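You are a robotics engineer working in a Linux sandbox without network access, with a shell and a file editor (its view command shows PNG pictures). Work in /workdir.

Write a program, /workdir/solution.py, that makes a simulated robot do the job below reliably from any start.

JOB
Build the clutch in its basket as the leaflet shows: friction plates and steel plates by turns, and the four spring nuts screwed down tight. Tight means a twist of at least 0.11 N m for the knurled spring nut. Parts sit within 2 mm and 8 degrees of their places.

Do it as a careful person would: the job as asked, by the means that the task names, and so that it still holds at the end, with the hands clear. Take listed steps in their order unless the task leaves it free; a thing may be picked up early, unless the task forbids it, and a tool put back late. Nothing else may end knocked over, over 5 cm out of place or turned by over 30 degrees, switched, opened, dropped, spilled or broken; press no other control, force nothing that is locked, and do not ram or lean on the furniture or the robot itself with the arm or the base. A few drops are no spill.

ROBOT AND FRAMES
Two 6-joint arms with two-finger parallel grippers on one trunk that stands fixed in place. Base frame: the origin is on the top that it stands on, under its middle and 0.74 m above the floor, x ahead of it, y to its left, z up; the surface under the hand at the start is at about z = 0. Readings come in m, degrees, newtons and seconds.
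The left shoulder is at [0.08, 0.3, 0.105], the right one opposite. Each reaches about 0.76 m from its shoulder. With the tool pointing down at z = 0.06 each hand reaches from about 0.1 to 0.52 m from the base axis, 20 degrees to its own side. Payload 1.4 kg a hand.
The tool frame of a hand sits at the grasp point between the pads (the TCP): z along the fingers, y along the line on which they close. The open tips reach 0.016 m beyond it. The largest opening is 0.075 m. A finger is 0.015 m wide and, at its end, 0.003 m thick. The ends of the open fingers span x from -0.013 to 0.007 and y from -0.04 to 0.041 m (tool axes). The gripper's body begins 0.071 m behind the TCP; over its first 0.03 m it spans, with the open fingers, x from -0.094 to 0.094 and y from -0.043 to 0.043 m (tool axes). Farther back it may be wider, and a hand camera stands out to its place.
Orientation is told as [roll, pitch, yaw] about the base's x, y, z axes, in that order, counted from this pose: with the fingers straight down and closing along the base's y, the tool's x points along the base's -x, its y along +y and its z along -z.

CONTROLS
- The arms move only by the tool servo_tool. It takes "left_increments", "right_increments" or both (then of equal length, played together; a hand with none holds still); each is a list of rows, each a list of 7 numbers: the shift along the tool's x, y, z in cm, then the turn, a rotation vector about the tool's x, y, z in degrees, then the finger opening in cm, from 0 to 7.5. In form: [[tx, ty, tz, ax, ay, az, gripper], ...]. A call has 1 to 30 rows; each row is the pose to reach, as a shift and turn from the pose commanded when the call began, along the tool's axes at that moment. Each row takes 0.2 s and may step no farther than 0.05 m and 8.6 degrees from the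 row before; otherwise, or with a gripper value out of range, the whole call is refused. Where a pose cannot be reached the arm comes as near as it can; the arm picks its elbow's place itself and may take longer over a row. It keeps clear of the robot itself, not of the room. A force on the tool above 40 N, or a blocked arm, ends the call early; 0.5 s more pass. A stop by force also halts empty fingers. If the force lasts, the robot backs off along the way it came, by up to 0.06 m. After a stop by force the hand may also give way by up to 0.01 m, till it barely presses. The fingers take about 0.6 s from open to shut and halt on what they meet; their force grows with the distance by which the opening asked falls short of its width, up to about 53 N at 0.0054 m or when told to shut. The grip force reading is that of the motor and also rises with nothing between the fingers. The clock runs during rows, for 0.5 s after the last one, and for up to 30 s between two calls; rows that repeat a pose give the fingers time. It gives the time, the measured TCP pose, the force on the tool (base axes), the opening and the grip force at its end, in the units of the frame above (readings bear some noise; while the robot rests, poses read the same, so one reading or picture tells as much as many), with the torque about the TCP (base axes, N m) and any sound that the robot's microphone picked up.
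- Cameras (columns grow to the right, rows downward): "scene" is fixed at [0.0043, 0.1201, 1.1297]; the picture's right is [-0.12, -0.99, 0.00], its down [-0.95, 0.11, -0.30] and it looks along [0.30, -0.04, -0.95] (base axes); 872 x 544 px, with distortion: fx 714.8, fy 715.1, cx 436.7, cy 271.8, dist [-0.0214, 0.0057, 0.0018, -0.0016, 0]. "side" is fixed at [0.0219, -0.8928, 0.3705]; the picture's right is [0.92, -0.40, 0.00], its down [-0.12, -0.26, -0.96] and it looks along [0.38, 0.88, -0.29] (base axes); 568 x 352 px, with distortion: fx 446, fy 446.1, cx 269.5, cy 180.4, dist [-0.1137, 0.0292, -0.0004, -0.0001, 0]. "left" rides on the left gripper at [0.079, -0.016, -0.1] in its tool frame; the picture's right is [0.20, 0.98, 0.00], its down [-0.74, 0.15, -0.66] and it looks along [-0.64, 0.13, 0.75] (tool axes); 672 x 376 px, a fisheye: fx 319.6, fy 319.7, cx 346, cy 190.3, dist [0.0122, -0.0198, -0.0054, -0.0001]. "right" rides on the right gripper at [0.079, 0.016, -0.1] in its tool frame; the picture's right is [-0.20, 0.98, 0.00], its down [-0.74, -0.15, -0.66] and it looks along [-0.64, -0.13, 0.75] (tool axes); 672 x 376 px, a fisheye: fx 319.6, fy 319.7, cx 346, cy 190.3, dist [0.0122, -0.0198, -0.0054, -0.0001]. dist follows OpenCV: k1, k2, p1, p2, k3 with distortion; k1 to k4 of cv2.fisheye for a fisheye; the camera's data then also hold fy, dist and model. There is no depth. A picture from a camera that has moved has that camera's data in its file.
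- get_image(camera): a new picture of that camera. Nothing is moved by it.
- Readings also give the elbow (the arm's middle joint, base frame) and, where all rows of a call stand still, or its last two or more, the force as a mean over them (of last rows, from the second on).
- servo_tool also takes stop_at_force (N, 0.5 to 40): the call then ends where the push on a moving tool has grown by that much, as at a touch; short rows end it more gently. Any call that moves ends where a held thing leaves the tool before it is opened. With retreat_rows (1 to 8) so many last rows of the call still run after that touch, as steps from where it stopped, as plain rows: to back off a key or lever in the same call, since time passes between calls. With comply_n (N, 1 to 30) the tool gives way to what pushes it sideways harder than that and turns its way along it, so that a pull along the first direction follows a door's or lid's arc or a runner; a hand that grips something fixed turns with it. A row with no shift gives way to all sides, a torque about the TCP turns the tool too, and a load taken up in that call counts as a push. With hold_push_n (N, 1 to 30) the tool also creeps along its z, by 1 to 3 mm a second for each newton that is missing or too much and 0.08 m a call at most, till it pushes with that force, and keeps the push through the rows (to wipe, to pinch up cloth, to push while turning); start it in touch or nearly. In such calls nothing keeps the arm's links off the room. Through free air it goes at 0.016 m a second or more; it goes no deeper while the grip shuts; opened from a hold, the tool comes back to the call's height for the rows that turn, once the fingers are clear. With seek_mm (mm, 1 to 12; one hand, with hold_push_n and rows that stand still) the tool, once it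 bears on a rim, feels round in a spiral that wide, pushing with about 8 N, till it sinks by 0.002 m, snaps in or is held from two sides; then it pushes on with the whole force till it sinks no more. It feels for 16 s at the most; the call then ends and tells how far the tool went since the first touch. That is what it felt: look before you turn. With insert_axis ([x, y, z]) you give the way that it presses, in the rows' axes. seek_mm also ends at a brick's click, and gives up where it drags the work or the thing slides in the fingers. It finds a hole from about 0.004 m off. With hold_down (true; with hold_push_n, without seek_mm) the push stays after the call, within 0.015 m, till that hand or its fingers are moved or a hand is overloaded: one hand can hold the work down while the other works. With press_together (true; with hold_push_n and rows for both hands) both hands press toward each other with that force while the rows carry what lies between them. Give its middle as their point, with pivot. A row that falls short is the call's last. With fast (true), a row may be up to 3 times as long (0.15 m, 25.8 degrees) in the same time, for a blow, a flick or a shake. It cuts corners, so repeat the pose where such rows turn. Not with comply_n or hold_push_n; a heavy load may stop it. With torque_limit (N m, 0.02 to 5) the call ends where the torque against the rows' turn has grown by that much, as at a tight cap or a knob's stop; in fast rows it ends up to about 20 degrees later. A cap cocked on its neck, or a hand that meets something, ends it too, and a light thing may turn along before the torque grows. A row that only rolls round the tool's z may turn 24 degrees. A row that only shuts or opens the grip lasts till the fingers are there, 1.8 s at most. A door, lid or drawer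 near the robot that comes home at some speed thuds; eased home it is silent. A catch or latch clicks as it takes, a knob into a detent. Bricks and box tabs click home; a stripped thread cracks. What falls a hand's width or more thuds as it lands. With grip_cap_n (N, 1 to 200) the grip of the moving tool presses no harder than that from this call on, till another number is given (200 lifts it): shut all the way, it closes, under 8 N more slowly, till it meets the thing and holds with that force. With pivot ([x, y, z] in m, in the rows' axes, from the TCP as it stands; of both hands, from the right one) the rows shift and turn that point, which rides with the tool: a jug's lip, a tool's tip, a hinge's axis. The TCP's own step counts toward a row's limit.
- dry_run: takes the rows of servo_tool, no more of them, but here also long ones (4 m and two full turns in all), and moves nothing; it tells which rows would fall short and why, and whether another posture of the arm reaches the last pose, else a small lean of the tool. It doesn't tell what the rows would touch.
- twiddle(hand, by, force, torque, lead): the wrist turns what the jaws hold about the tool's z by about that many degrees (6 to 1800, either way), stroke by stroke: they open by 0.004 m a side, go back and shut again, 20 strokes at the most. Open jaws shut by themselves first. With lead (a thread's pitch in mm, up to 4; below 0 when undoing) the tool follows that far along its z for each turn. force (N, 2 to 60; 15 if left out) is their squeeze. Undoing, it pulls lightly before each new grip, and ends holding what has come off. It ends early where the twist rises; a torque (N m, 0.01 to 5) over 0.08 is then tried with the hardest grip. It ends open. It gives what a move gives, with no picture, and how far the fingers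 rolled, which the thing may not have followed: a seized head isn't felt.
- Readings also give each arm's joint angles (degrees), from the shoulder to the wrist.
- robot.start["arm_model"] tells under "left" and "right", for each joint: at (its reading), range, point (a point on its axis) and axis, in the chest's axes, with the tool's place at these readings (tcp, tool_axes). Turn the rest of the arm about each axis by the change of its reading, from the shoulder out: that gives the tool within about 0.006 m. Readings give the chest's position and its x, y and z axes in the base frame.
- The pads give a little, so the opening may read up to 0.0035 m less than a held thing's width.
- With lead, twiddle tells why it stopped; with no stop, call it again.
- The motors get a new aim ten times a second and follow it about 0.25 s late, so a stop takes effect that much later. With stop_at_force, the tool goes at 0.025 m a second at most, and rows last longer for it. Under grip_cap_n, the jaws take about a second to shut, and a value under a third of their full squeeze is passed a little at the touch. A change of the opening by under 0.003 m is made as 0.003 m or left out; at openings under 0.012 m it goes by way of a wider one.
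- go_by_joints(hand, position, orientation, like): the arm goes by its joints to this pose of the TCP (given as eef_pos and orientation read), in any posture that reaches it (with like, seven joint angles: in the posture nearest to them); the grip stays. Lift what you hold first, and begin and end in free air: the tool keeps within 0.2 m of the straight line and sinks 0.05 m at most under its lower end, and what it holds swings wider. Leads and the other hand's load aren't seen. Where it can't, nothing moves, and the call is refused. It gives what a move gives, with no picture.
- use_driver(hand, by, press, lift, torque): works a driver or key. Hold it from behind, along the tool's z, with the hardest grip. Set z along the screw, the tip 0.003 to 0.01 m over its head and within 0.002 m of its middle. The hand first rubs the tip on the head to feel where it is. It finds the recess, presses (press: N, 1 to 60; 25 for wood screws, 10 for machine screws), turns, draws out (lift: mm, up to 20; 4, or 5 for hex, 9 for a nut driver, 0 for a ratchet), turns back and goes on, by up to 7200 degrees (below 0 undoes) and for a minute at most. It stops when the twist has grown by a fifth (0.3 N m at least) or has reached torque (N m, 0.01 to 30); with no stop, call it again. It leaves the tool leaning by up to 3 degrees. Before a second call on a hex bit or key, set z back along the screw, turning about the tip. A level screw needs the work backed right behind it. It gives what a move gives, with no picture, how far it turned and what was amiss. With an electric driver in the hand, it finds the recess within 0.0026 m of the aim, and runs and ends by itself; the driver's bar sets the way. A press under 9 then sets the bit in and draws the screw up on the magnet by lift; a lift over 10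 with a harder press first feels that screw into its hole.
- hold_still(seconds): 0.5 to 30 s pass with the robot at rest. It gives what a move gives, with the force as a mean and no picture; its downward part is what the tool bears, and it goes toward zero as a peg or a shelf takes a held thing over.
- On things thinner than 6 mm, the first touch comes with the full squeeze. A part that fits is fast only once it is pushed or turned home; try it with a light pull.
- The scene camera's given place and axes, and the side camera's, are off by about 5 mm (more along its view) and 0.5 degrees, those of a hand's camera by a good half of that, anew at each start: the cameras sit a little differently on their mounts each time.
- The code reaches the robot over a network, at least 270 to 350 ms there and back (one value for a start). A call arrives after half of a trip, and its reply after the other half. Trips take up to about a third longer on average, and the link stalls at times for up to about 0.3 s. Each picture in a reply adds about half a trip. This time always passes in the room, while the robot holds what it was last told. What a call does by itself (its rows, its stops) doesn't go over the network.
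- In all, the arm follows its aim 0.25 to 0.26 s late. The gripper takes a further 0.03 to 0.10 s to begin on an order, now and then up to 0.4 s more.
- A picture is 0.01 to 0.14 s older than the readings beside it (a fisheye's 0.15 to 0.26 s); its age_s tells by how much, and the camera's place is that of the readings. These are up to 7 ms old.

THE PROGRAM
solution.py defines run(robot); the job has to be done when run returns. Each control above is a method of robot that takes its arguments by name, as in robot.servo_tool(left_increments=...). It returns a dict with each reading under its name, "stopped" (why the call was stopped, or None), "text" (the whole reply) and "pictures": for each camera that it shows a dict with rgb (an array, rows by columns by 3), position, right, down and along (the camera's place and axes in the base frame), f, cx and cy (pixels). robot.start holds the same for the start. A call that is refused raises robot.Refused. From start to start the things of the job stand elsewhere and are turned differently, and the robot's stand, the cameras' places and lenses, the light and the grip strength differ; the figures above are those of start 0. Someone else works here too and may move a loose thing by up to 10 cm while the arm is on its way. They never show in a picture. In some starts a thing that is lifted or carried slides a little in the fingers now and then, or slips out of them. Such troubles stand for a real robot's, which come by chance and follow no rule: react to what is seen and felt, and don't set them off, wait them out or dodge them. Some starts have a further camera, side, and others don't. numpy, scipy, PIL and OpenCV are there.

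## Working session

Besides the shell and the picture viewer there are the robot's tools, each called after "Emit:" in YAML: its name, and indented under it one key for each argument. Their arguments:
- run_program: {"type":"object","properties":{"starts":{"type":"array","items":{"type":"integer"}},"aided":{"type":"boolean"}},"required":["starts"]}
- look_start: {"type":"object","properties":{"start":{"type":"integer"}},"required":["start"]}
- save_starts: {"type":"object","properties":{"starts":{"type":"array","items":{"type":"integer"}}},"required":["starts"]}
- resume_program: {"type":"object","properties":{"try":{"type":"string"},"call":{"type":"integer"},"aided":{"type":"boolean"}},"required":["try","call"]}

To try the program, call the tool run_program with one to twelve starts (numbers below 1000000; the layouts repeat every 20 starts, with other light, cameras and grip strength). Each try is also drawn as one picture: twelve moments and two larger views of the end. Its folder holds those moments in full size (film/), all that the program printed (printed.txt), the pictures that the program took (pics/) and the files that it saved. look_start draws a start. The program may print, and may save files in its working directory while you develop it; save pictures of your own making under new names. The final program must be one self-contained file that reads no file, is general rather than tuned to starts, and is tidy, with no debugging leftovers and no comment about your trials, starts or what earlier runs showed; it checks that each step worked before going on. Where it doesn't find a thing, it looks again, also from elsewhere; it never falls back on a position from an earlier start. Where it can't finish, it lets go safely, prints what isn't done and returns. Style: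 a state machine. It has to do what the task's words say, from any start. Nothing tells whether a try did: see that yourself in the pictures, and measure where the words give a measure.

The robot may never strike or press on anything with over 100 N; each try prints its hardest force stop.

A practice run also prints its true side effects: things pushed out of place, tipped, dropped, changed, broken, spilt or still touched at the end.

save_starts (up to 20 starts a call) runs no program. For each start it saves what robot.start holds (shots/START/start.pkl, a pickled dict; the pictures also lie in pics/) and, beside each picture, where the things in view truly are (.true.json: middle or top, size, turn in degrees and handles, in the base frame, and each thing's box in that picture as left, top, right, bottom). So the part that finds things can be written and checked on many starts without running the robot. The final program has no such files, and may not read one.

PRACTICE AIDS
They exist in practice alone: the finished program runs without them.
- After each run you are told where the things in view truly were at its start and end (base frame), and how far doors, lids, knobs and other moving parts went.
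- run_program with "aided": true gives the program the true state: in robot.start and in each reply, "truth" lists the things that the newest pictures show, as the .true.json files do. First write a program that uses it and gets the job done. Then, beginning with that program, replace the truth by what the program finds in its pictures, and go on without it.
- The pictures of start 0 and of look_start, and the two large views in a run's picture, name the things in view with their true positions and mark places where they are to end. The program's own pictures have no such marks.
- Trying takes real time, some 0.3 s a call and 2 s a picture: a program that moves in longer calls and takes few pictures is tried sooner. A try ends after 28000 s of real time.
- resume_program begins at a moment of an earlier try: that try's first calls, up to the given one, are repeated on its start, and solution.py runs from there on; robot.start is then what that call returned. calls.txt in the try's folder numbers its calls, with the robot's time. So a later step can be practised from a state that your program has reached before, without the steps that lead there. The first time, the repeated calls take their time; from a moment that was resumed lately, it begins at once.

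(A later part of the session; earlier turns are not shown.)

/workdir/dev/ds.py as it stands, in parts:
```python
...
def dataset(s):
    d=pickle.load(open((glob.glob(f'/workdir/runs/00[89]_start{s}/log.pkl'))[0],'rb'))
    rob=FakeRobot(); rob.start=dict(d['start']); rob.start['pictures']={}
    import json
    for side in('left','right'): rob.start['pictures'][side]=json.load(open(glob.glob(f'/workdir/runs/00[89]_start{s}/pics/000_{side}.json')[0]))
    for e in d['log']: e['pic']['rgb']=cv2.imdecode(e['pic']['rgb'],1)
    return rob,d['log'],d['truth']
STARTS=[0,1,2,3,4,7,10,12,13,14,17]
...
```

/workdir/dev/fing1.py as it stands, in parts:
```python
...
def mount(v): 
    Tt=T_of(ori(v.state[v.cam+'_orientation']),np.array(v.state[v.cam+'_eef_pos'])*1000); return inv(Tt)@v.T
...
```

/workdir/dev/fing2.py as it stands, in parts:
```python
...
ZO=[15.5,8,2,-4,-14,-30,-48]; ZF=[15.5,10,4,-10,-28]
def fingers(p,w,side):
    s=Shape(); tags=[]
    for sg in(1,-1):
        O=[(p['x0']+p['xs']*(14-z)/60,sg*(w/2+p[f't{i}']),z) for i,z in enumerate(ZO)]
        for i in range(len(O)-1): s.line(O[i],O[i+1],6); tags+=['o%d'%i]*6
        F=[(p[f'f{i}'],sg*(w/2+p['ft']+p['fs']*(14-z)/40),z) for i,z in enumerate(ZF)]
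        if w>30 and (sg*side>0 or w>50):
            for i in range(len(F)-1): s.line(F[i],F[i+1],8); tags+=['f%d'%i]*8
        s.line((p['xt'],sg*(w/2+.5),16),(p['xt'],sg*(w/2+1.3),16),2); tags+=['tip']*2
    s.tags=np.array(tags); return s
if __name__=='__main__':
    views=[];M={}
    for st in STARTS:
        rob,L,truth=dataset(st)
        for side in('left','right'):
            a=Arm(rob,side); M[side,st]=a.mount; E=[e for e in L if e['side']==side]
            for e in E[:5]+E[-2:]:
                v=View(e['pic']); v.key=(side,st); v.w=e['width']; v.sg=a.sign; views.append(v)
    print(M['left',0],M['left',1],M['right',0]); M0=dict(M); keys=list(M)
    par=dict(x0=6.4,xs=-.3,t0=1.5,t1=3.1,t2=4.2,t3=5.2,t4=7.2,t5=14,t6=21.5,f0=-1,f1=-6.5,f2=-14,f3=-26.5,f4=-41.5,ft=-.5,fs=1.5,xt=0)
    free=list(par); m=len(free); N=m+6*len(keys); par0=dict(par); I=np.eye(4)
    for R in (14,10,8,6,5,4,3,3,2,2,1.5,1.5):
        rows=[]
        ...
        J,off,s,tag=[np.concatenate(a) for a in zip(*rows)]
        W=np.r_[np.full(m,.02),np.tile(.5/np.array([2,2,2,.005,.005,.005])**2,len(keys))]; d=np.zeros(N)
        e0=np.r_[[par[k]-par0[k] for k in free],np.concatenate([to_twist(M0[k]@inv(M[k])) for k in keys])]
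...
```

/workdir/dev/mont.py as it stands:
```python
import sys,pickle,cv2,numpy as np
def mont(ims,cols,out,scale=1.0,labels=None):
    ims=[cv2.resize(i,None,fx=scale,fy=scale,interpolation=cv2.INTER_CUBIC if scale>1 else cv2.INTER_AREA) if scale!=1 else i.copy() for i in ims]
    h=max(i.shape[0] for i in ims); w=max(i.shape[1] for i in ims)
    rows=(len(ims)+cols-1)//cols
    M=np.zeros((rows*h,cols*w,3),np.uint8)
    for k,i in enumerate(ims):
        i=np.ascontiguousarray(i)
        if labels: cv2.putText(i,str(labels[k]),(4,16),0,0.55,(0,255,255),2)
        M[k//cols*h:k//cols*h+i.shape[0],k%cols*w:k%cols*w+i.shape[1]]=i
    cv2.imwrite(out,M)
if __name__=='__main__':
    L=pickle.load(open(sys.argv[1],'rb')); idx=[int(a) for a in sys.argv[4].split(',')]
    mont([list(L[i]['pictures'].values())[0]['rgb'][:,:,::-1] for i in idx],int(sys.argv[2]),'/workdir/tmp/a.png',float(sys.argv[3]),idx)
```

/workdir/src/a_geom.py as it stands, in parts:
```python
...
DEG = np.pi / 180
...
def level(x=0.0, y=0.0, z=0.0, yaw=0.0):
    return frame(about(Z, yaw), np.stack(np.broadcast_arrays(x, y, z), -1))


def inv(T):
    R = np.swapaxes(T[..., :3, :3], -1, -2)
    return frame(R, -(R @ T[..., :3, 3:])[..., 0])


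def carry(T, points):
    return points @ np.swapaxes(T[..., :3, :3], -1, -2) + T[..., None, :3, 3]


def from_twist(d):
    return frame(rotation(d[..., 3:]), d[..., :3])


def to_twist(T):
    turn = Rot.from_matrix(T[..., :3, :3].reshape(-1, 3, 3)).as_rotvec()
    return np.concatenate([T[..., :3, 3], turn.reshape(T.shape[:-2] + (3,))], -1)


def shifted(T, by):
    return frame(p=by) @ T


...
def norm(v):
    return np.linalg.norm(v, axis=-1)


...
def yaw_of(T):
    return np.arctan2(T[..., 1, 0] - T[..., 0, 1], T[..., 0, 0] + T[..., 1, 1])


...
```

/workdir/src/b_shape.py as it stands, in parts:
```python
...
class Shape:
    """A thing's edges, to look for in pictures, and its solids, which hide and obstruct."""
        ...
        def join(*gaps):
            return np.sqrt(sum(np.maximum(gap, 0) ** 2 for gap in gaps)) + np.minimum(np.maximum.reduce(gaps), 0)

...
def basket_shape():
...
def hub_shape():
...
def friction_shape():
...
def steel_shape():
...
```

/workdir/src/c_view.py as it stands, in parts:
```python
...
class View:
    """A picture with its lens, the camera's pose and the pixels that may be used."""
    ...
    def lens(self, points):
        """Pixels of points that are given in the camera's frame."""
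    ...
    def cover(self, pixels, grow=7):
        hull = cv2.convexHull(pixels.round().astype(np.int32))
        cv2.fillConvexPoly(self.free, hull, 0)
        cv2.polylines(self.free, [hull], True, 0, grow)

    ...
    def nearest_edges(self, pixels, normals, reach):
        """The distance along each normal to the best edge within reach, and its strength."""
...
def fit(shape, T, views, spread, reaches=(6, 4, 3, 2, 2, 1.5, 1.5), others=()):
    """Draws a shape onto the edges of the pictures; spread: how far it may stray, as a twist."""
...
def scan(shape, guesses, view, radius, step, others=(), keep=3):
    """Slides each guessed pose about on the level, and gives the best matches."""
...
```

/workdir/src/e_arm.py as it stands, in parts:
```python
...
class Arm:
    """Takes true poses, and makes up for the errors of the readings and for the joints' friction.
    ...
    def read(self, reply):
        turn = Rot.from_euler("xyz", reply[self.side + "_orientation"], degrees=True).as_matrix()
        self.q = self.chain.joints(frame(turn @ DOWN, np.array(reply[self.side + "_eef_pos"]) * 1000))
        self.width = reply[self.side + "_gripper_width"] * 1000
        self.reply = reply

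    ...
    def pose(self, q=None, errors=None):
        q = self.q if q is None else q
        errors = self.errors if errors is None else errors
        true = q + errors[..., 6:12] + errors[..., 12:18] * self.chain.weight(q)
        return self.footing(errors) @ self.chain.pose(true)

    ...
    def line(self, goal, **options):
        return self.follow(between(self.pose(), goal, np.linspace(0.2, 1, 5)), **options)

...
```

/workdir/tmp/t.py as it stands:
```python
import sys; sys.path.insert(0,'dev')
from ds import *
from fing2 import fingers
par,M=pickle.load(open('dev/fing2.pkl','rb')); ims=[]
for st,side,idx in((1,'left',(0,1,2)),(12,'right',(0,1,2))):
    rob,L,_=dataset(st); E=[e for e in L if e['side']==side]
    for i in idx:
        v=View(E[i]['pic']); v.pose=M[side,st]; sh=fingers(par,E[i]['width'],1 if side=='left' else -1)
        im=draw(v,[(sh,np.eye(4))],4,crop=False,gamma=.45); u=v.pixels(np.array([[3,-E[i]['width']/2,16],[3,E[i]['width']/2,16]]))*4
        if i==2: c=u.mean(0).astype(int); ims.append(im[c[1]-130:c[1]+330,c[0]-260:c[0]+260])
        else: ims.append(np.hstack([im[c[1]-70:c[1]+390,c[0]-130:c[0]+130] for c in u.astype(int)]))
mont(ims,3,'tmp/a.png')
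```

View /workdir/tmp/a.png

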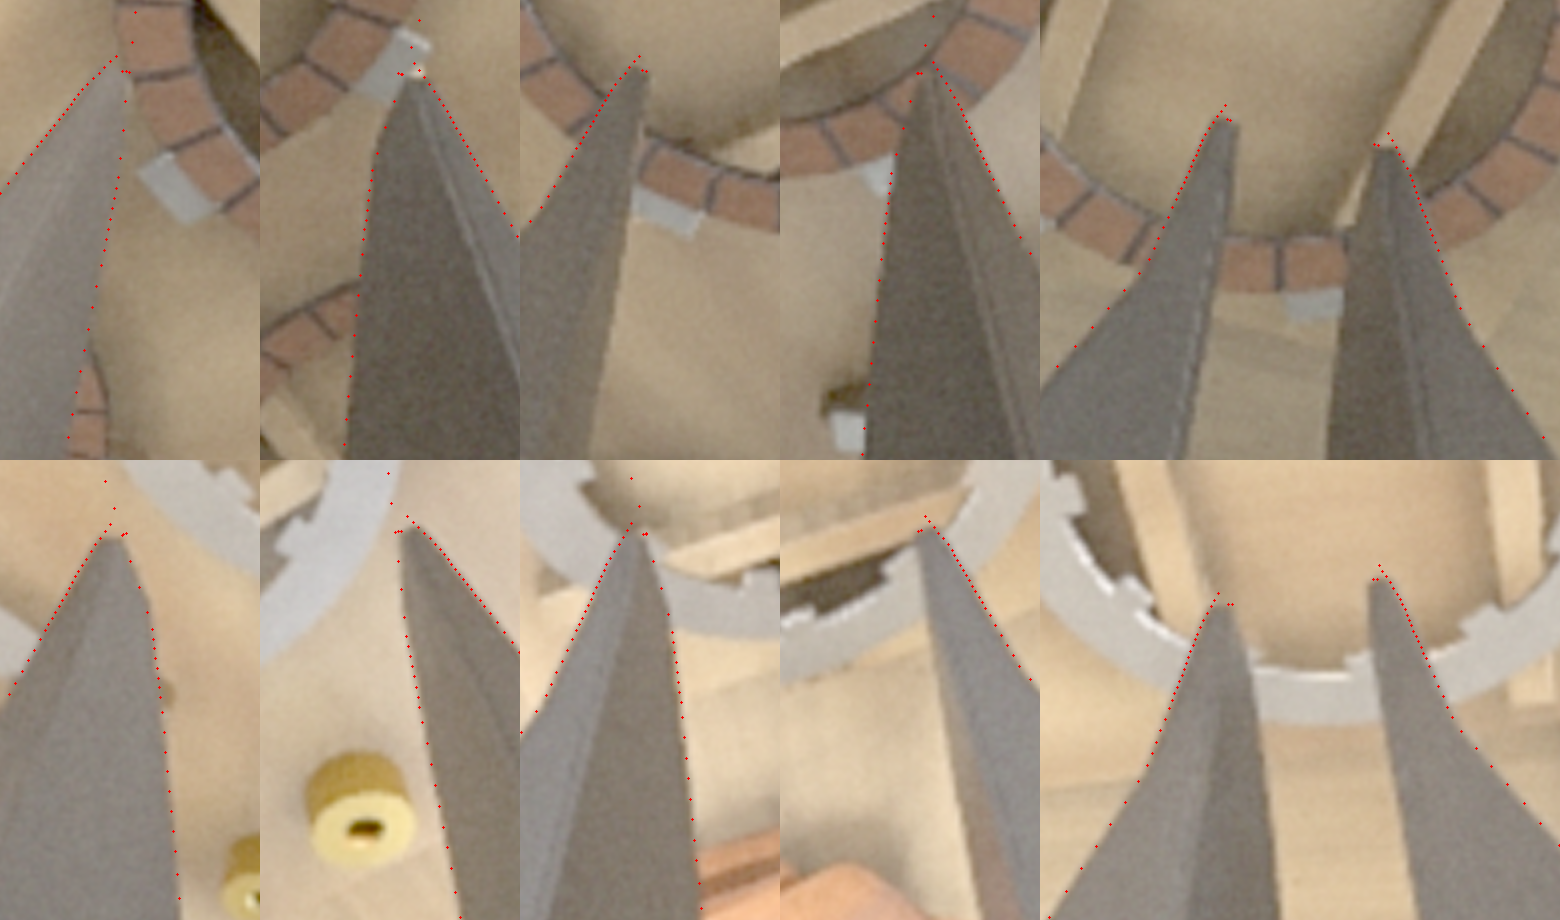

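```bash
cd /workdir; python3 - <<'EOF'
t=open('dev/fing2.py').read()
a=t.index('ZO='); b=t.index("if __name__")
t=t[:a]+'''def fingers(p,w,side):
    s=Shape(); tags=[]
    for sg in(1,-1):
        ZO=[p['zt'],p['z1'],-4,p['z3'],-30,-48]
        O=[(p['x0']+p['xs']*(14-z)/60,sg*(w/2+p[f't{i}']),z) for i,z in enumerate(ZO)]
        for i in range(len(O)-1): s.line(O[i],O[i+1],6); tags+=['o%d'%i]*6
        yi=lambda z: sg*(w/2+p['ft']+p['fs']*(14-z)/40)
        F=[(x,yi(z),z) for x,z in((p['x0'],p['zt']),(p['f1'],p['zf']),(p['f2'],-8),(p['f3'],-28))]
        if w/2+sg*side*16.5>7:
            for i in range(len(F)-1): s.line(F[i],F[i+1],8); tags+=['f%d'%i]*8
        elif w/2+sg*side*16.5<-3:
            s.line(F[0],(p['x0']+p['xs'],yi(-30),-30),16); tags+=['i']*16
        s.line((p['x0'],sg*(w/2+.4),p['zt']),(p['x0'],sg*(w/2+1.4),p['zt']),4); tags+=['tip']*4
    s.tags=np.array(tags); return s
'''+t[b:]
t=t.replace("par=dict(x0=6.4,xs=-.3,t0=1.5,t1=3.1,t2=4.2,t3=5.2,t4=7.2,t5=14,t6=21.5,f0=-1,f1=-6.5,f2=-14,f3=-26.5,f4=-41.5,ft=-.5,fs=1.5,xt=0)","par=dict(x0=5.5,xs=0,zt=14,z1=8,z3=-14,t0=2,t1=3.3,t2=5.2,t3=7.2,t4=14,t5=21.5,zf=13,f1=-7,f2=-25,f3=-41.5,ft=-.3,fs=1)")
t=t.replace("np.full(m,.02)","np.full(m,.1)").replace("E[:5]+E[-2:]","E[:6]+E[-3:]").replace("(14,10,8,6,5,4,3,3,2,2,1.5,1.5)","(14,12,10,8,6,5,4,3,3,2,2,1.5,1.5,1.5)")
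t=t[:t.index("    ims=[]\n")]
open('dev/fing2.py','w').write(t)
EOF
cd dev; time python3 fing2.py | tail -3; cd ..; python3 tmp/t.py
```

```text
{'x0': 5.68, 'xs': 0.1, 'zt': 13.41, 'z1': 11.86, 'z3': -13.41, 't0': 2.47, 't1': 3.02, 't2': 5.8, 't3': 7.52, 't4': 14.42, 't5': 21.94, 'zf': 13.28, 'f1': -5.88, 'f2': -26.27, 'f3': -42.06, 'ft': -0.1, 'fs': 1.63}
{'f0': 0.73, 'f1': 0.76, 'f2': 0.82, 'i': 0.6, 'o0': 0.77, 'o1': 0.79, 'o2': 0.82, 'o3': 0.84, 'o4': 0.85, 'tip': 0.73}
[ 0.5   0.77 -0.22 -0.    0.01  0.02] [1.17 1.8  2.81 0.19 0.2  0.11] [ 0.02  1.71 -2.71  0.01  0.24  0.03] [1.46 2.31 2.37 0.18 0.16 0.17]
real	0m35.549s
user	0m37.747s
sys	0m0.698s
```

View /workdir/tmp/a.png

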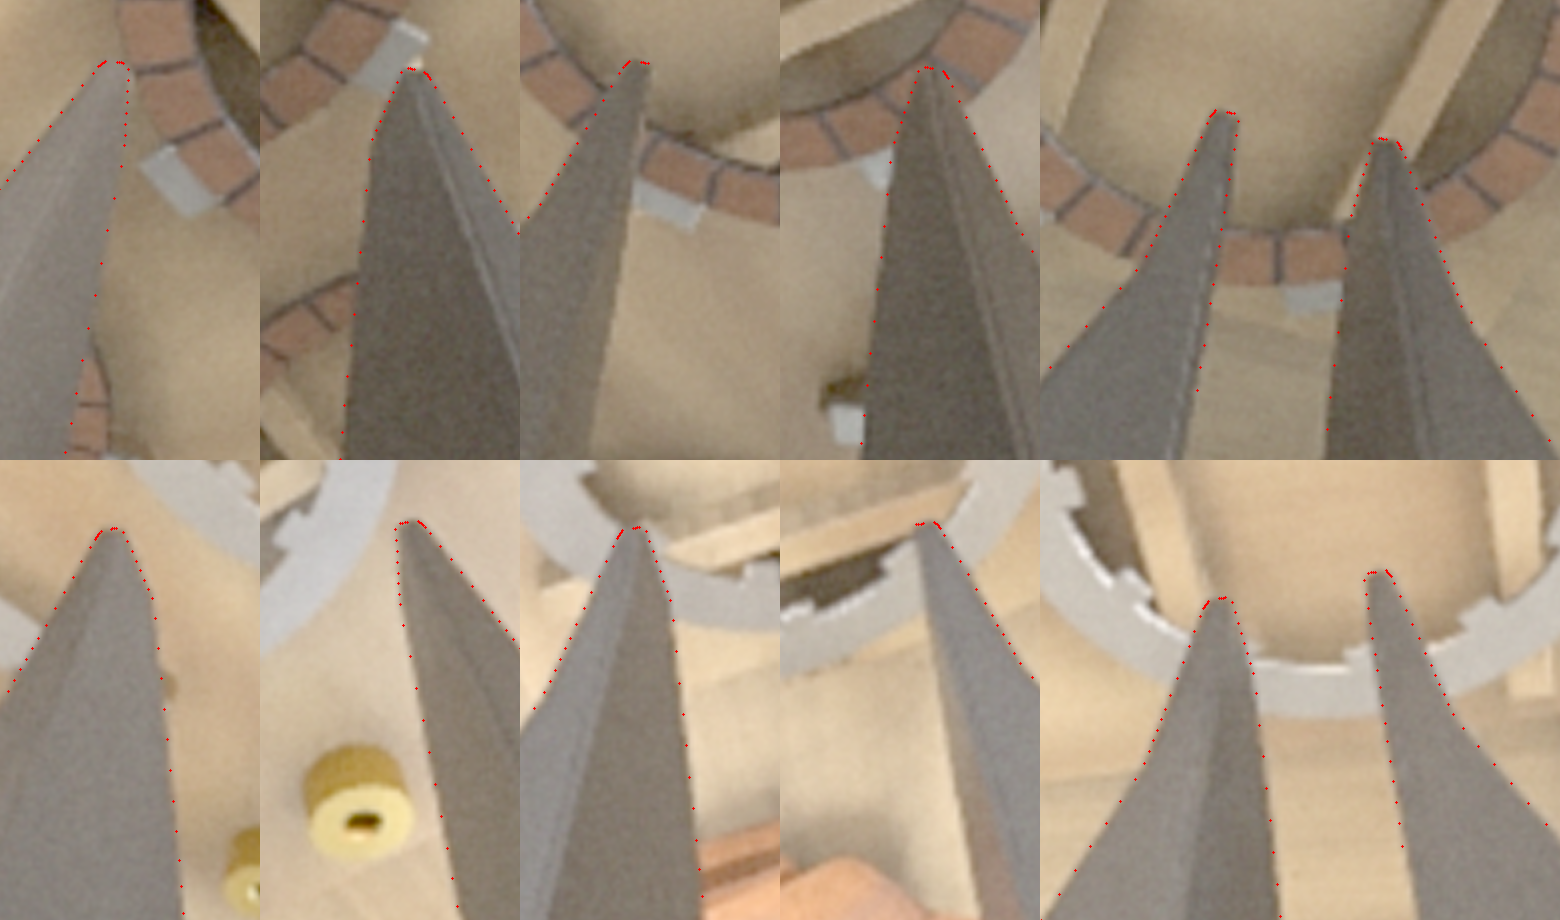

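```bash
cd /workdir/src; cat > d_hand.py <<'EOF'
from c_view import *


# ---------------------------------------------------------------- the gripper, in the tool's frame

TIP = 15.5
FINGER = np.array([  # z, x of the far edge, thickness; the edge beside the camera is straight
    [TIP, -5.9, 2.5], [14.0, -7.3, 3.0], [-1.85, -22.5, 5.8], [-5.85, -26.3, 6.5], [-11.3, -30.6, 7.5],
    [-27.85, -43.7, 14.4], [-45.85, -60.0, 21.9], [-71.0, -90.0, 16.0]])
FINGER_BACK = 5.7


def finger_slice(z, width, side):
    """The corners of a finger's cross-section: inner back, outer back, outer far, inner far."""
    far, thick = (np.interp(-z, -FINGER[:, 0], FINGER[:, k]) for k in (1, 2))
    inner, outer = side * (width / 2 - 0.1 + (16 - z) * 0.041), side * (width / 2 + thick)
    return np.array([[FINGER_BACK, inner, z], [FINGER_BACK, outer, z], [far, outer, z], [far, inner, z]])


def finger_outline(width, eye_y):
    s = Shape()
    for side in (1, -1):
        slices = [finger_slice(z, width, side) for z in FINGER[:7, 0]]
        for a, b in zip(slices, slices[1:]):
            s.line(a[1], b[1], 2 + int(a[0, 2] - b[0, 2]) // 3)
        s.line(slices[0][0] + side * 0.5 * Y, slices[0][1] - side * Y, 4)
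        if width / 2 - side * eye_y > 7:
            for a, b in ((slices[0][0], slices[0][3]), (slices[0][3], slices[3][3]), (slices[3][3], slices[5][3])):
                s.line(a, b, 8)
        elif width / 2 - side * eye_y < -3:
            s.line(slices[0][0], slices[5][0], 12)
    return s


def cover_hand(view, eye, width):
    """Takes the gripper and the lens's dark corners out of a hand camera's picture."""
    view.free[:] = 0
    cv2.circle(view.free, view.centre.astype(int), int(1.02 * view.focal[0]), 1, -1)
    for side in (1, -1):
        corners = [view.lens(carry(inv(eye), finger_slice(z, width, side))) for z in FINGER[:, 0]]
        for a, b in zip(corners, corners[1:]):
            view.cover(np.vstack([a, b]), 6)
    body = np.array([[x, y, z] for x in (-94, -40, 0) for y in np.linspace(-50, 50, 5) for z in (-66, -100)])
    view.cover(view.lens(carry(inv(eye), body)))


def hand_points(width):
    """Points on the fingers, and on the gripper's body, camera and wrist."""
    fingers = []
    for side in (1, -1):
        for z in (TIP, 11, 5, -2, -10, -19, -30, -45, -60):
            a, b, c, d = finger_slice(z, width, side)
            share = np.linspace(0, 1, 3 if z > 0 else 5)[:, None]
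            thin = side * (width / 2 + min(abs(c[1]) - width / 2, 8))
            fingers += [b + ([c[0], thin, z] - b) * share, a + (d - a) * share[[0, 1, -1]]]
    body = [[x, y, -68] for x in (-94, -70, -45, -20, 5) for y in (-45, -22, 0, 22, 45)]
    body += [[x, y, z] for x, z in ((-94, -130), (-80, -200), (-44, -240), (5, -200)) for y in (-40, 0, 40)]
    body += [[x, y, z] for x, z in ((66, -90), (96, -86), (108, -115)) for y in (-36, 0, 36)]
    return np.vstack(fingers), np.array(body, float)
EOF
cat > f_calib.py <<'EOF'
from d_hand import *
from e_arm import *


# ---------------------------------------------------------------- learning the arms' errors

ERROR_SPREAD = np.r_[[8] * 3, [0.015] * 3, [0.05] * 6, [0.012] * 6, [2.5] * 3, [0.004] * 3]
LOOSE = np.r_[[10.0] * 3, [0.1] * 3]


def take_view(arm, picture):
    view = View(picture)
    view.arm, view.q, view.width = arm, arm.q, arm.width
    place_view(view)
    return view


def place_view(view):
    view.pose = view.arm.pose(view.q) @ view.arm.eye()
    view.directions = None
    cover_hand(view, view.arm.eye(), view.width)


def whitener(information, floor):
    """Scales a twist's residual by how well a fit knows it."""
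    covariance = np.linalg.inv(information + 1e-3 * np.diag(LOOSE ** -2)) + np.diag(np.square(floor))
    return np.linalg.inv(np.linalg.cholesky(covariance))


class Calibration:
    """Finds both arms' errors from how level things of known height look from many postures."""

    def __init__(self, arms):
        self.arms = arms
        self.sightings = {arm: [] for arm in arms}
        self.mounts = {}
        self.places = {}

    def fit_mount(self, arm, views):
        """Where the camera sits, from the outline of the fingers at several openings."""
        T, prior = inv(arm.mount), np.diag(ERROR_SPREAD[18:] ** -2)
        outlines = [finger_outline(view.width, arm.mount[1, 3]) for view in views]
        for reach in (18, 14, 10, 8, 6, 5, 4, 3, 2, 2, 1.5):
            found = []
            for view, outline in zip(views, outlines):
                pixels, normals, slope = view.normals(view.pose @ T, outline.points, outline.tangents)
                found.append((slope, *view.nearest_edges(pixels, normals, reach)))
            slope, offset, strength = map(np.concatenate, zip(*found))
            strayed, change = to_twist(arm.mount @ T), np.zeros(6)
            for _ in range(4):
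                weighed = slope.T * strength / (1 + ((offset - slope @ change) / (0.3 * reach)) ** 2)
                change = np.linalg.solve(weighed @ slope + prior, weighed @ offset - prior @ strayed)
            T = T @ from_twist(change)
        self.mounts[arm] = inv(T), whitener(weighed @ slope / 4, [0.15] * 3 + [0.002] * 3)
        arm.errors[18:] = to_twist(inv(T @ arm.mount))
        return np.mean(strength * np.exp(-(offset - slope @ change) ** 2 / 0.8))

    def add(self, view, key, found, z):
        if key not in self.places:
            self.places[key] = np.array([*found.pose[:2, 3], z, yaw_of(found.pose)])
        self.sightings[view.arm].append((key, view.q, inv(view.pose) @ found.pose,
                                         whitener(found.information, [0.3] * 3 + [0.002] * 3)))

    def place(self, key):
        return level(*self.places[key])

    def solve(self, rounds=4):
        keys = list(self.places)
        size = 24 * len(self.arms) + 3 * len(keys)
        nudge = np.r_[ERROR_SPREAD, 5, 5, 0.05] * 1e-3
        trials = np.vstack([np.zeros(27), np.diag(nudge)])[:, None]
        for _ in range(rounds):
            normal, pull = np.eye(size) * 1e-6, np.zeros(size)

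            def take(columns, values):
                slope = ((values[1:len(columns) + 1] - values[0]) / nudge[:len(columns), None]).T
                weight = 1 / (1 + values[0] @ values[0] / 12)
                normal[np.ix_(columns, columns)] += weight * slope.T @ slope
                pull[columns] -= weight * slope.T @ values[0]

            for number, arm in enumerate(self.arms):
                own = np.arange(24) + 24 * number
                errors = arm.errors + trials[..., :24]
                normal[own, own] += ERROR_SPREAD ** -2
                pull[own] -= arm.errors * ERROR_SPREAD ** -2
                if arm in self.mounts:
                    eye, scale = self.mounts[arm]
                    take(own, to_twist(eye @ inv(arm.eye(errors[:, 0]))) @ scale.T)
                if self.sightings[arm]:
                    names, q, seen, scales = zip(*self.sightings[arm])
                    places = np.array([self.places[name] for name in names]) + np.insert(trials[..., 24:], 2, 0, -1)
                    cameras = arm.pose(np.array(q), errors) @ arm.eye(errors)
                    misses = to_twist(inv(cameras @ np.array(seen)) @ level(*np.moveaxis(places, -1, 0)))
                    for k, name in enumerate(names):
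                        take(np.r_[own, size - 3 * (len(keys) - keys.index(name)) + np.arange(3)], misses[:, k] @ scales[k].T)
            change = np.linalg.solve(normal, pull)
            for number, arm in enumerate(self.arms):
                arm.errors = arm.errors + change[24 * number:][:24]
            for key, step in zip(keys, change[24 * len(self.arms):].reshape(-1, 3)):
                self.places[key] = self.places[key] + np.insert(step, 2, 0)
EOF
cat > /workdir/dev/cal2.py <<'EOF'
from ds import *
from f_calib import *
SH={'clutch basket':(basket_shape(),0),'clutch hub':(hub_shape(),0),'friction plate':(friction_shape(),17),'steel plate':(steel_shape(),17)}
def calibrate(st,verbose=True):
    rob,L,truth=dataset(st); A={s:Arm(rob,s) for s in('left','right')}; C=Calibration(list(A.values())); V=[]
    things={k:level(t['centre'][0]*1000,t['centre'][1]*1000,SH[t['name']][1],t['yaw']*DEG) for k,t in enumerate(truth) if t['name'] in SH}
    for e in L[1:]:
        a=A[e['side']]; a.q=e['q']; a.width=e['width']; v=take_view(a,e['pic']); v.tag=e['tag']; V.append(v)
    for a in A.values():
        W=[v for v in V if v.arm is a]; sc=C.fit_mount(a,W[:6]); n=0; t0=time.time(); info=[]
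        for v in W:
            if v.tag not in('friction plate','steel plate','press','basket','hub'): continue
            place_view(v); got=0
            for k,T in things.items():
                sh,z=SH[truth[k]['name']]; T=C.place(k) if k in C.places else T
                if norm(T[:3,3]-v.pose[:3,3])>290 or len(v.outline(sh,T)[0])<.4*len(sh.points): continue
                rough=n<2
                G=[shifted(T,Z*dz)@level(yaw=y*DEG) for dz in((-8,0,8) if rough else(0,)) for y in((-3,0,3) if rough else (0,))]
                f=max((fit(sh,g,[v],LOOSE) for g in scan(sh,G,v,30 if rough else 15,1.5,keep=3 if rough else 1)),key=lambda f:f.score)
                f=fit(sh,f.pose,[v],LOOSE,(3,2,1.5))
                info.append('%s%.2f/%.0f'%(truth[k]['name'][7:9],f.score,norm(f.pose[:3,3]-T[:3,3])))
                if f.score>.55: C.add(v,k,f,z); got=1
            if got: n+=1; C.solve(2)
        C.solve(); R=[]
        for k,q,seen,_ in C.sightings[a]:
            T=a.pose(q)@a.eye()@seen; R.append(np.r_[T[:3,3]-C.place(k)[:3,3],to_twist(T@inv(C.place(k)))[3:]/DEG])
        if verbose: print(st,a.side,'finger %.2f'%sc,len(R),'of',len(info),'med',np.median(np.abs(R),0),'max',np.abs(R).max(0),'mount',a.errors[18:21]-to_twist(inv(a.mount)@C.mounts[a][0])[:3],'t %.1f'%(time.time()-t0))
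        if verbose>1: print('   ',' '.join(info)); print('   ',a.errors[:3],a.errors[3:18]/DEG)
    for v in V: place_view(v)
    # gauge: calibrated world -> true world
    P=np.array([C.place(k)[:2,3] for k in C.places]); Q=np.array([things[k][:2,3] for k in C.places]); p,q=P-P.mean(0),Q-Q.mean(0)
    G=level(*Q.mean(0))@level(yaw=np.arctan2((p[:,0]*q[:,1]-p[:,1]*q[:,0]).sum(),(p*q).sum()))@level(*-P.mean(0))
    if verbose: print('   gauge',G[:2,3],yaw_of(G)/DEG,'resid',norm(carry(G,np.c_[P,0*P[:,0]])[:,:2]-Q))
    return A,C,V,G,truth,L
if __name__=='__main__':
    out={}
    for st in STARTS:
        A,C,V,G,truth,L=calibrate(st,2 if st<2 else 1); out[st]=({s:A[s].errors for s in A},G,C.places)
        if st==1: mont([np.where(v.free[...,None]>0,v.rgb[...,::-1],v.rgb[...,::-1]//2+np.uint8([0,90,0])) for v in(V[0],V[2],V[-1],V[-12])],2,'/workdir/tmp/a.png')
    pickle.dump(out,open('/workdir/dev/cal.pkl','wb'))
EOF
cd /workdir/dev; time python3 cal2.py
```

```text
0 left finger 0.80 15 of 15 med [0.36 0.13 0.11 0.07 0.18 0.07] max [1.75 0.8  1.2  0.41 0.33 0.19] mount [ 0.2  -0.46 -0.38] t 2.1
    n 0.67/10 n 0.60/10 n 0.67/15 n 0.76/3 n 0.74/19 n 0.70/5 n 0.74/6 n 0.76/1 n 0.65/2 ba0.67/14 hu0.63/13 ba0.61/2 ba0.68/0 ba0.66/1 hu0.57/1
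    [-0.   -0.   -4.06] [ 0.06 -0.99  0.    0.   -0.14 -0.76 -2.67 -0.82 -0.7   0.    0.06  0.03  0.33 -0.07 -0.03]
0 right finger 0.80 11 of 11 med [0.14 0.35 0.28 0.12 0.12 0.07] max [1.47 1.77 0.98 0.36 0.56 0.33] mount [-0.4  -0.31 -0.33] t 1.3
    la0.83/6 la0.71/5 la0.68/8 la0.75/6 la0.82/4 ba0.72/13 ba0.69/3 ba0.74/1 hu0.66/2 ba0.76/2 hu0.64/2
    [ 0.97 -3.09 -4.21] [-0.3  -0.58 -0.06 -0.63 -0.87 -0.04 -0.95  1.62 -2.01  0.    0.08 -0.09  0.73  0.16  0.06]
   gauge [-10.66  -2.1 ] 0.6463818140871382 resid [0.44 1.21 0.64 0.88 1.27 1.44 0.24 1.1  1.07]
1 left finger 0.76 14 of 15 med [0.27 0.28 0.26 0.2  0.12 0.16] max [2.07 0.54 1.21 0.6  1.15 1.12] mount [ 0.09 -0.43 -0.48] t 1.7
    n 0.58/5 n 0.66/4 n 0.63/8 n 0.77/4 n 0.66/4 n 0.60/7 n 0.65/11 n 0.61/3 n 0.57/2 ba0.62/9 hu0.58/11 ba0.59/2 ba0.68/1 ba0.61/1 hu0.50/1
    [ 0.    0.   -1.26] [-0.28 -1.09  0.   -0.   -0.13  0.37  1.65  1.75  2.38  0.    0.08  0.08  0.28 -0.35  0.26]
1 right finger 0.77 5 of 11 med [0.03 0.08 0.17 0.1  0.2  0.11] max [0.11 0.41 0.24 0.21 0.37 0.48] mount [ 0.27 -0.23  0.03] t 1.2
    la0.68/6 la0.65/17 la0.60/10 la0.62/7 la0.70/2 ba0.53/21 ba0.45/23 ba0.20/20 hu0.50/24 ba0.18/20 hu0.49/25
    [ 0.   -0.   -0.37] [-0.18 -0.44  0.    0.   -1.3  -0.62 -2.63 -1.28 -2.96  0.    0.12  0.19  0.32  0.22 -0.03]
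   gauge [2.26 7.34] -1.6232068005585132 resid [2.72 1.7  2.29 0.77 6.48 4.54 3.89 6.68 1.92]
2 left finger 0.79 13 of 14 med [0.18 0.11 0.17 0.15 0.15 0.12] max [1.85 1.02 2.86 0.52 1.19 0.28] mount [ 0.1  -0.49 -0.32] t 1.9
2 right finger 0.84 10 of 11 med [0.25 0.22 0.17 0.1  0.18 0.04] max [1.57 2.19 1.28 0.4  0.49 0.3 ] mount [-0.03 -0.25 -0.2 ] t 1.4
   gauge [7.13 2.87] -0.9143221416214171 resid [0.66 0.96 0.34 0.74 0.53 0.31 0.59 1.12]
3 left finger 0.73 13 of 16 med [0.52 0.11 0.3  0.24 0.23 0.17] max [2.58 0.78 2.03 0.67 0.57 0.52] mount [ 0.12 -0.14 -0.44] t 2.2
3 right finger 0.73 8 of 11 med [0.11 0.17 0.21 0.19 0.2  0.08] max [0.95 1.35 0.5  0.34 0.46 0.28] mount [ 0.26 -0.39 -0.1 ] t 1.5
   gauge [-4.43  0.07] 0.85653562606713 resid [1.58 2.15 2.01 1.66 0.49 1.07 1.78 4.2 ]
4 left finger 0.80 15 of 15 med [0.2  0.1  0.17 0.12 0.07 0.09] max [2.36 1.34 2.61 0.66 1.02 0.3 ] mount [ 0.23 -0.52 -0.36] t 2.1
4 right finger 0.75 10 of 11 med [0.15 0.22 0.21 0.04 0.12 0.05] max [1.41 0.87 0.95 0.25 0.28 0.28] mount [-0.22 -0.21 -0.18] t 1.4
   gauge [-0.55  0.51] -1.4304420368395094 resid [0.97 1.13 0.43 0.55 0.79 0.76 0.38 0.53 1.04]
7 left finger 0.80 13 of 15 med [0.31 0.27 0.26 0.11 0.17 0.19] max [1.39 0.98 1.61 0.44 1.01 0.32] mount [ 0.19 -0.35 -0.39] t 1.9
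7 right finger 0.80 10 of 11 med [0.22 0.16 0.18 0.06 0.13 0.06] max [0.9  0.59 0.94 0.2  0.26 0.2 ] mount [-0.04 -0.25 -0.14] t 1.5
   gauge [0.77 1.75] 0.37237093512247077 resid [1.   1.53 0.22 0.51 0.93 0.89 0.76 1.67 0.57]
10 left finger 0.72 12 of 15 med [0.33 0.32 0.29 0.14 0.14 0.11] max [1.8  0.73 0.84 0.63 0.34 0.22] mount [ 0.06 -0.54 -0.33] t 2.3
10 right finger 0.74 10 of 10 med [0.12 0.15 0.31 0.08 0.09 0.06] max [1.35 1.14 0.59 0.22 0.63 0.23] mount [ 0.08 -0.22 -0.1 ] t 1.4
   gauge [ 5.59 -3.8 ] 0.5695458165491454 resid [1.35 0.99 1.64 0.86 1.37 0.74 1.83 1.57 1.43]
12 left finger 0.85 14 of 14 med [0.35 0.24 0.43 0.17 0.14 0.2 ] max [2.67 0.86 2.06 0.67 0.65 0.59] mount [ 0.2  -0.64 -0.41] t 1.6
12 right finger 0.85 11 of 11 med [0.19 0.27 0.16 0.15 0.16 0.09] max [1.   1.58 1.46 0.26 0.53 0.31] mount [-0.01 -0.33 -0.09] t 1.4
   gauge [1.31 1.18] 0.29182434273508995 resid [2.24 2.46 1.66 1.62 0.86 0.55 1.53 1.75 3.45]
13 left finger 0.79 12 of 15 med [0.35 0.22 0.19 0.23 0.09 0.12] max [7.34 2.55 6.76 1.64 0.9  0.48] mount [ 0.24 -0.55 -0.2 ] t 2.1
13 right finger 0.81 9 of 11 med [0.14 0.13 0.23 0.09 0.11 0.09] max [1.76 0.88 0.43 0.2  0.47 0.2 ] mount [ 0.08 -0.17 -0.11] t 1.6
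   gauge [-1.84 -1.35] 0.9136128786110352 resid [1.33 0.84 1.37 0.55 0.45 1.02 1.5 ]
14 left finger 0.75 15 of 16 med [0.38 0.16 0.28 0.21 0.17 0.1 ] max [2.35 1.16 1.62 0.5  0.67 0.42] mount [-0.14 -0.52 -0.45] t 2.1
14 right finger 0.80 11 of 11 med [0.11 0.41 0.13 0.1  0.07 0.1 ] max [1.35 0.92 0.97 0.25 0.28 0.21] mount [-0.08 -0.12 -0.07] t 1.4
   gauge [-4.61 -0.94] 0.14219043038231538 resid [1.71 1.79 0.82 1.02 1.12 0.73 0.97 1.43 1.84]
17 left finger 0.81 13 of 15 med [0.23 0.22 0.26 0.21 0.06 0.13] max [2.43 1.02 1.63 0.4  0.25 0.58] mount [ 0.24 -0.34 -0.28] t 2.2
17 right finger 0.82 10 of 12 med [0.14 0.25 0.25 0.16 0.14 0.12] max [2.33 1.34 0.89 0.25 0.85 0.34] mount [ 0.02 -0.35 -0.14] t 1.3
   gauge [14.96 -0.7 ] -0.29197924157342237 resid [1.93 1.75 1.12 1.46 0.42 0.83 1.95 2.79]
real	0m42.961s
user	0m41.064s
sys	0m1.393s
```

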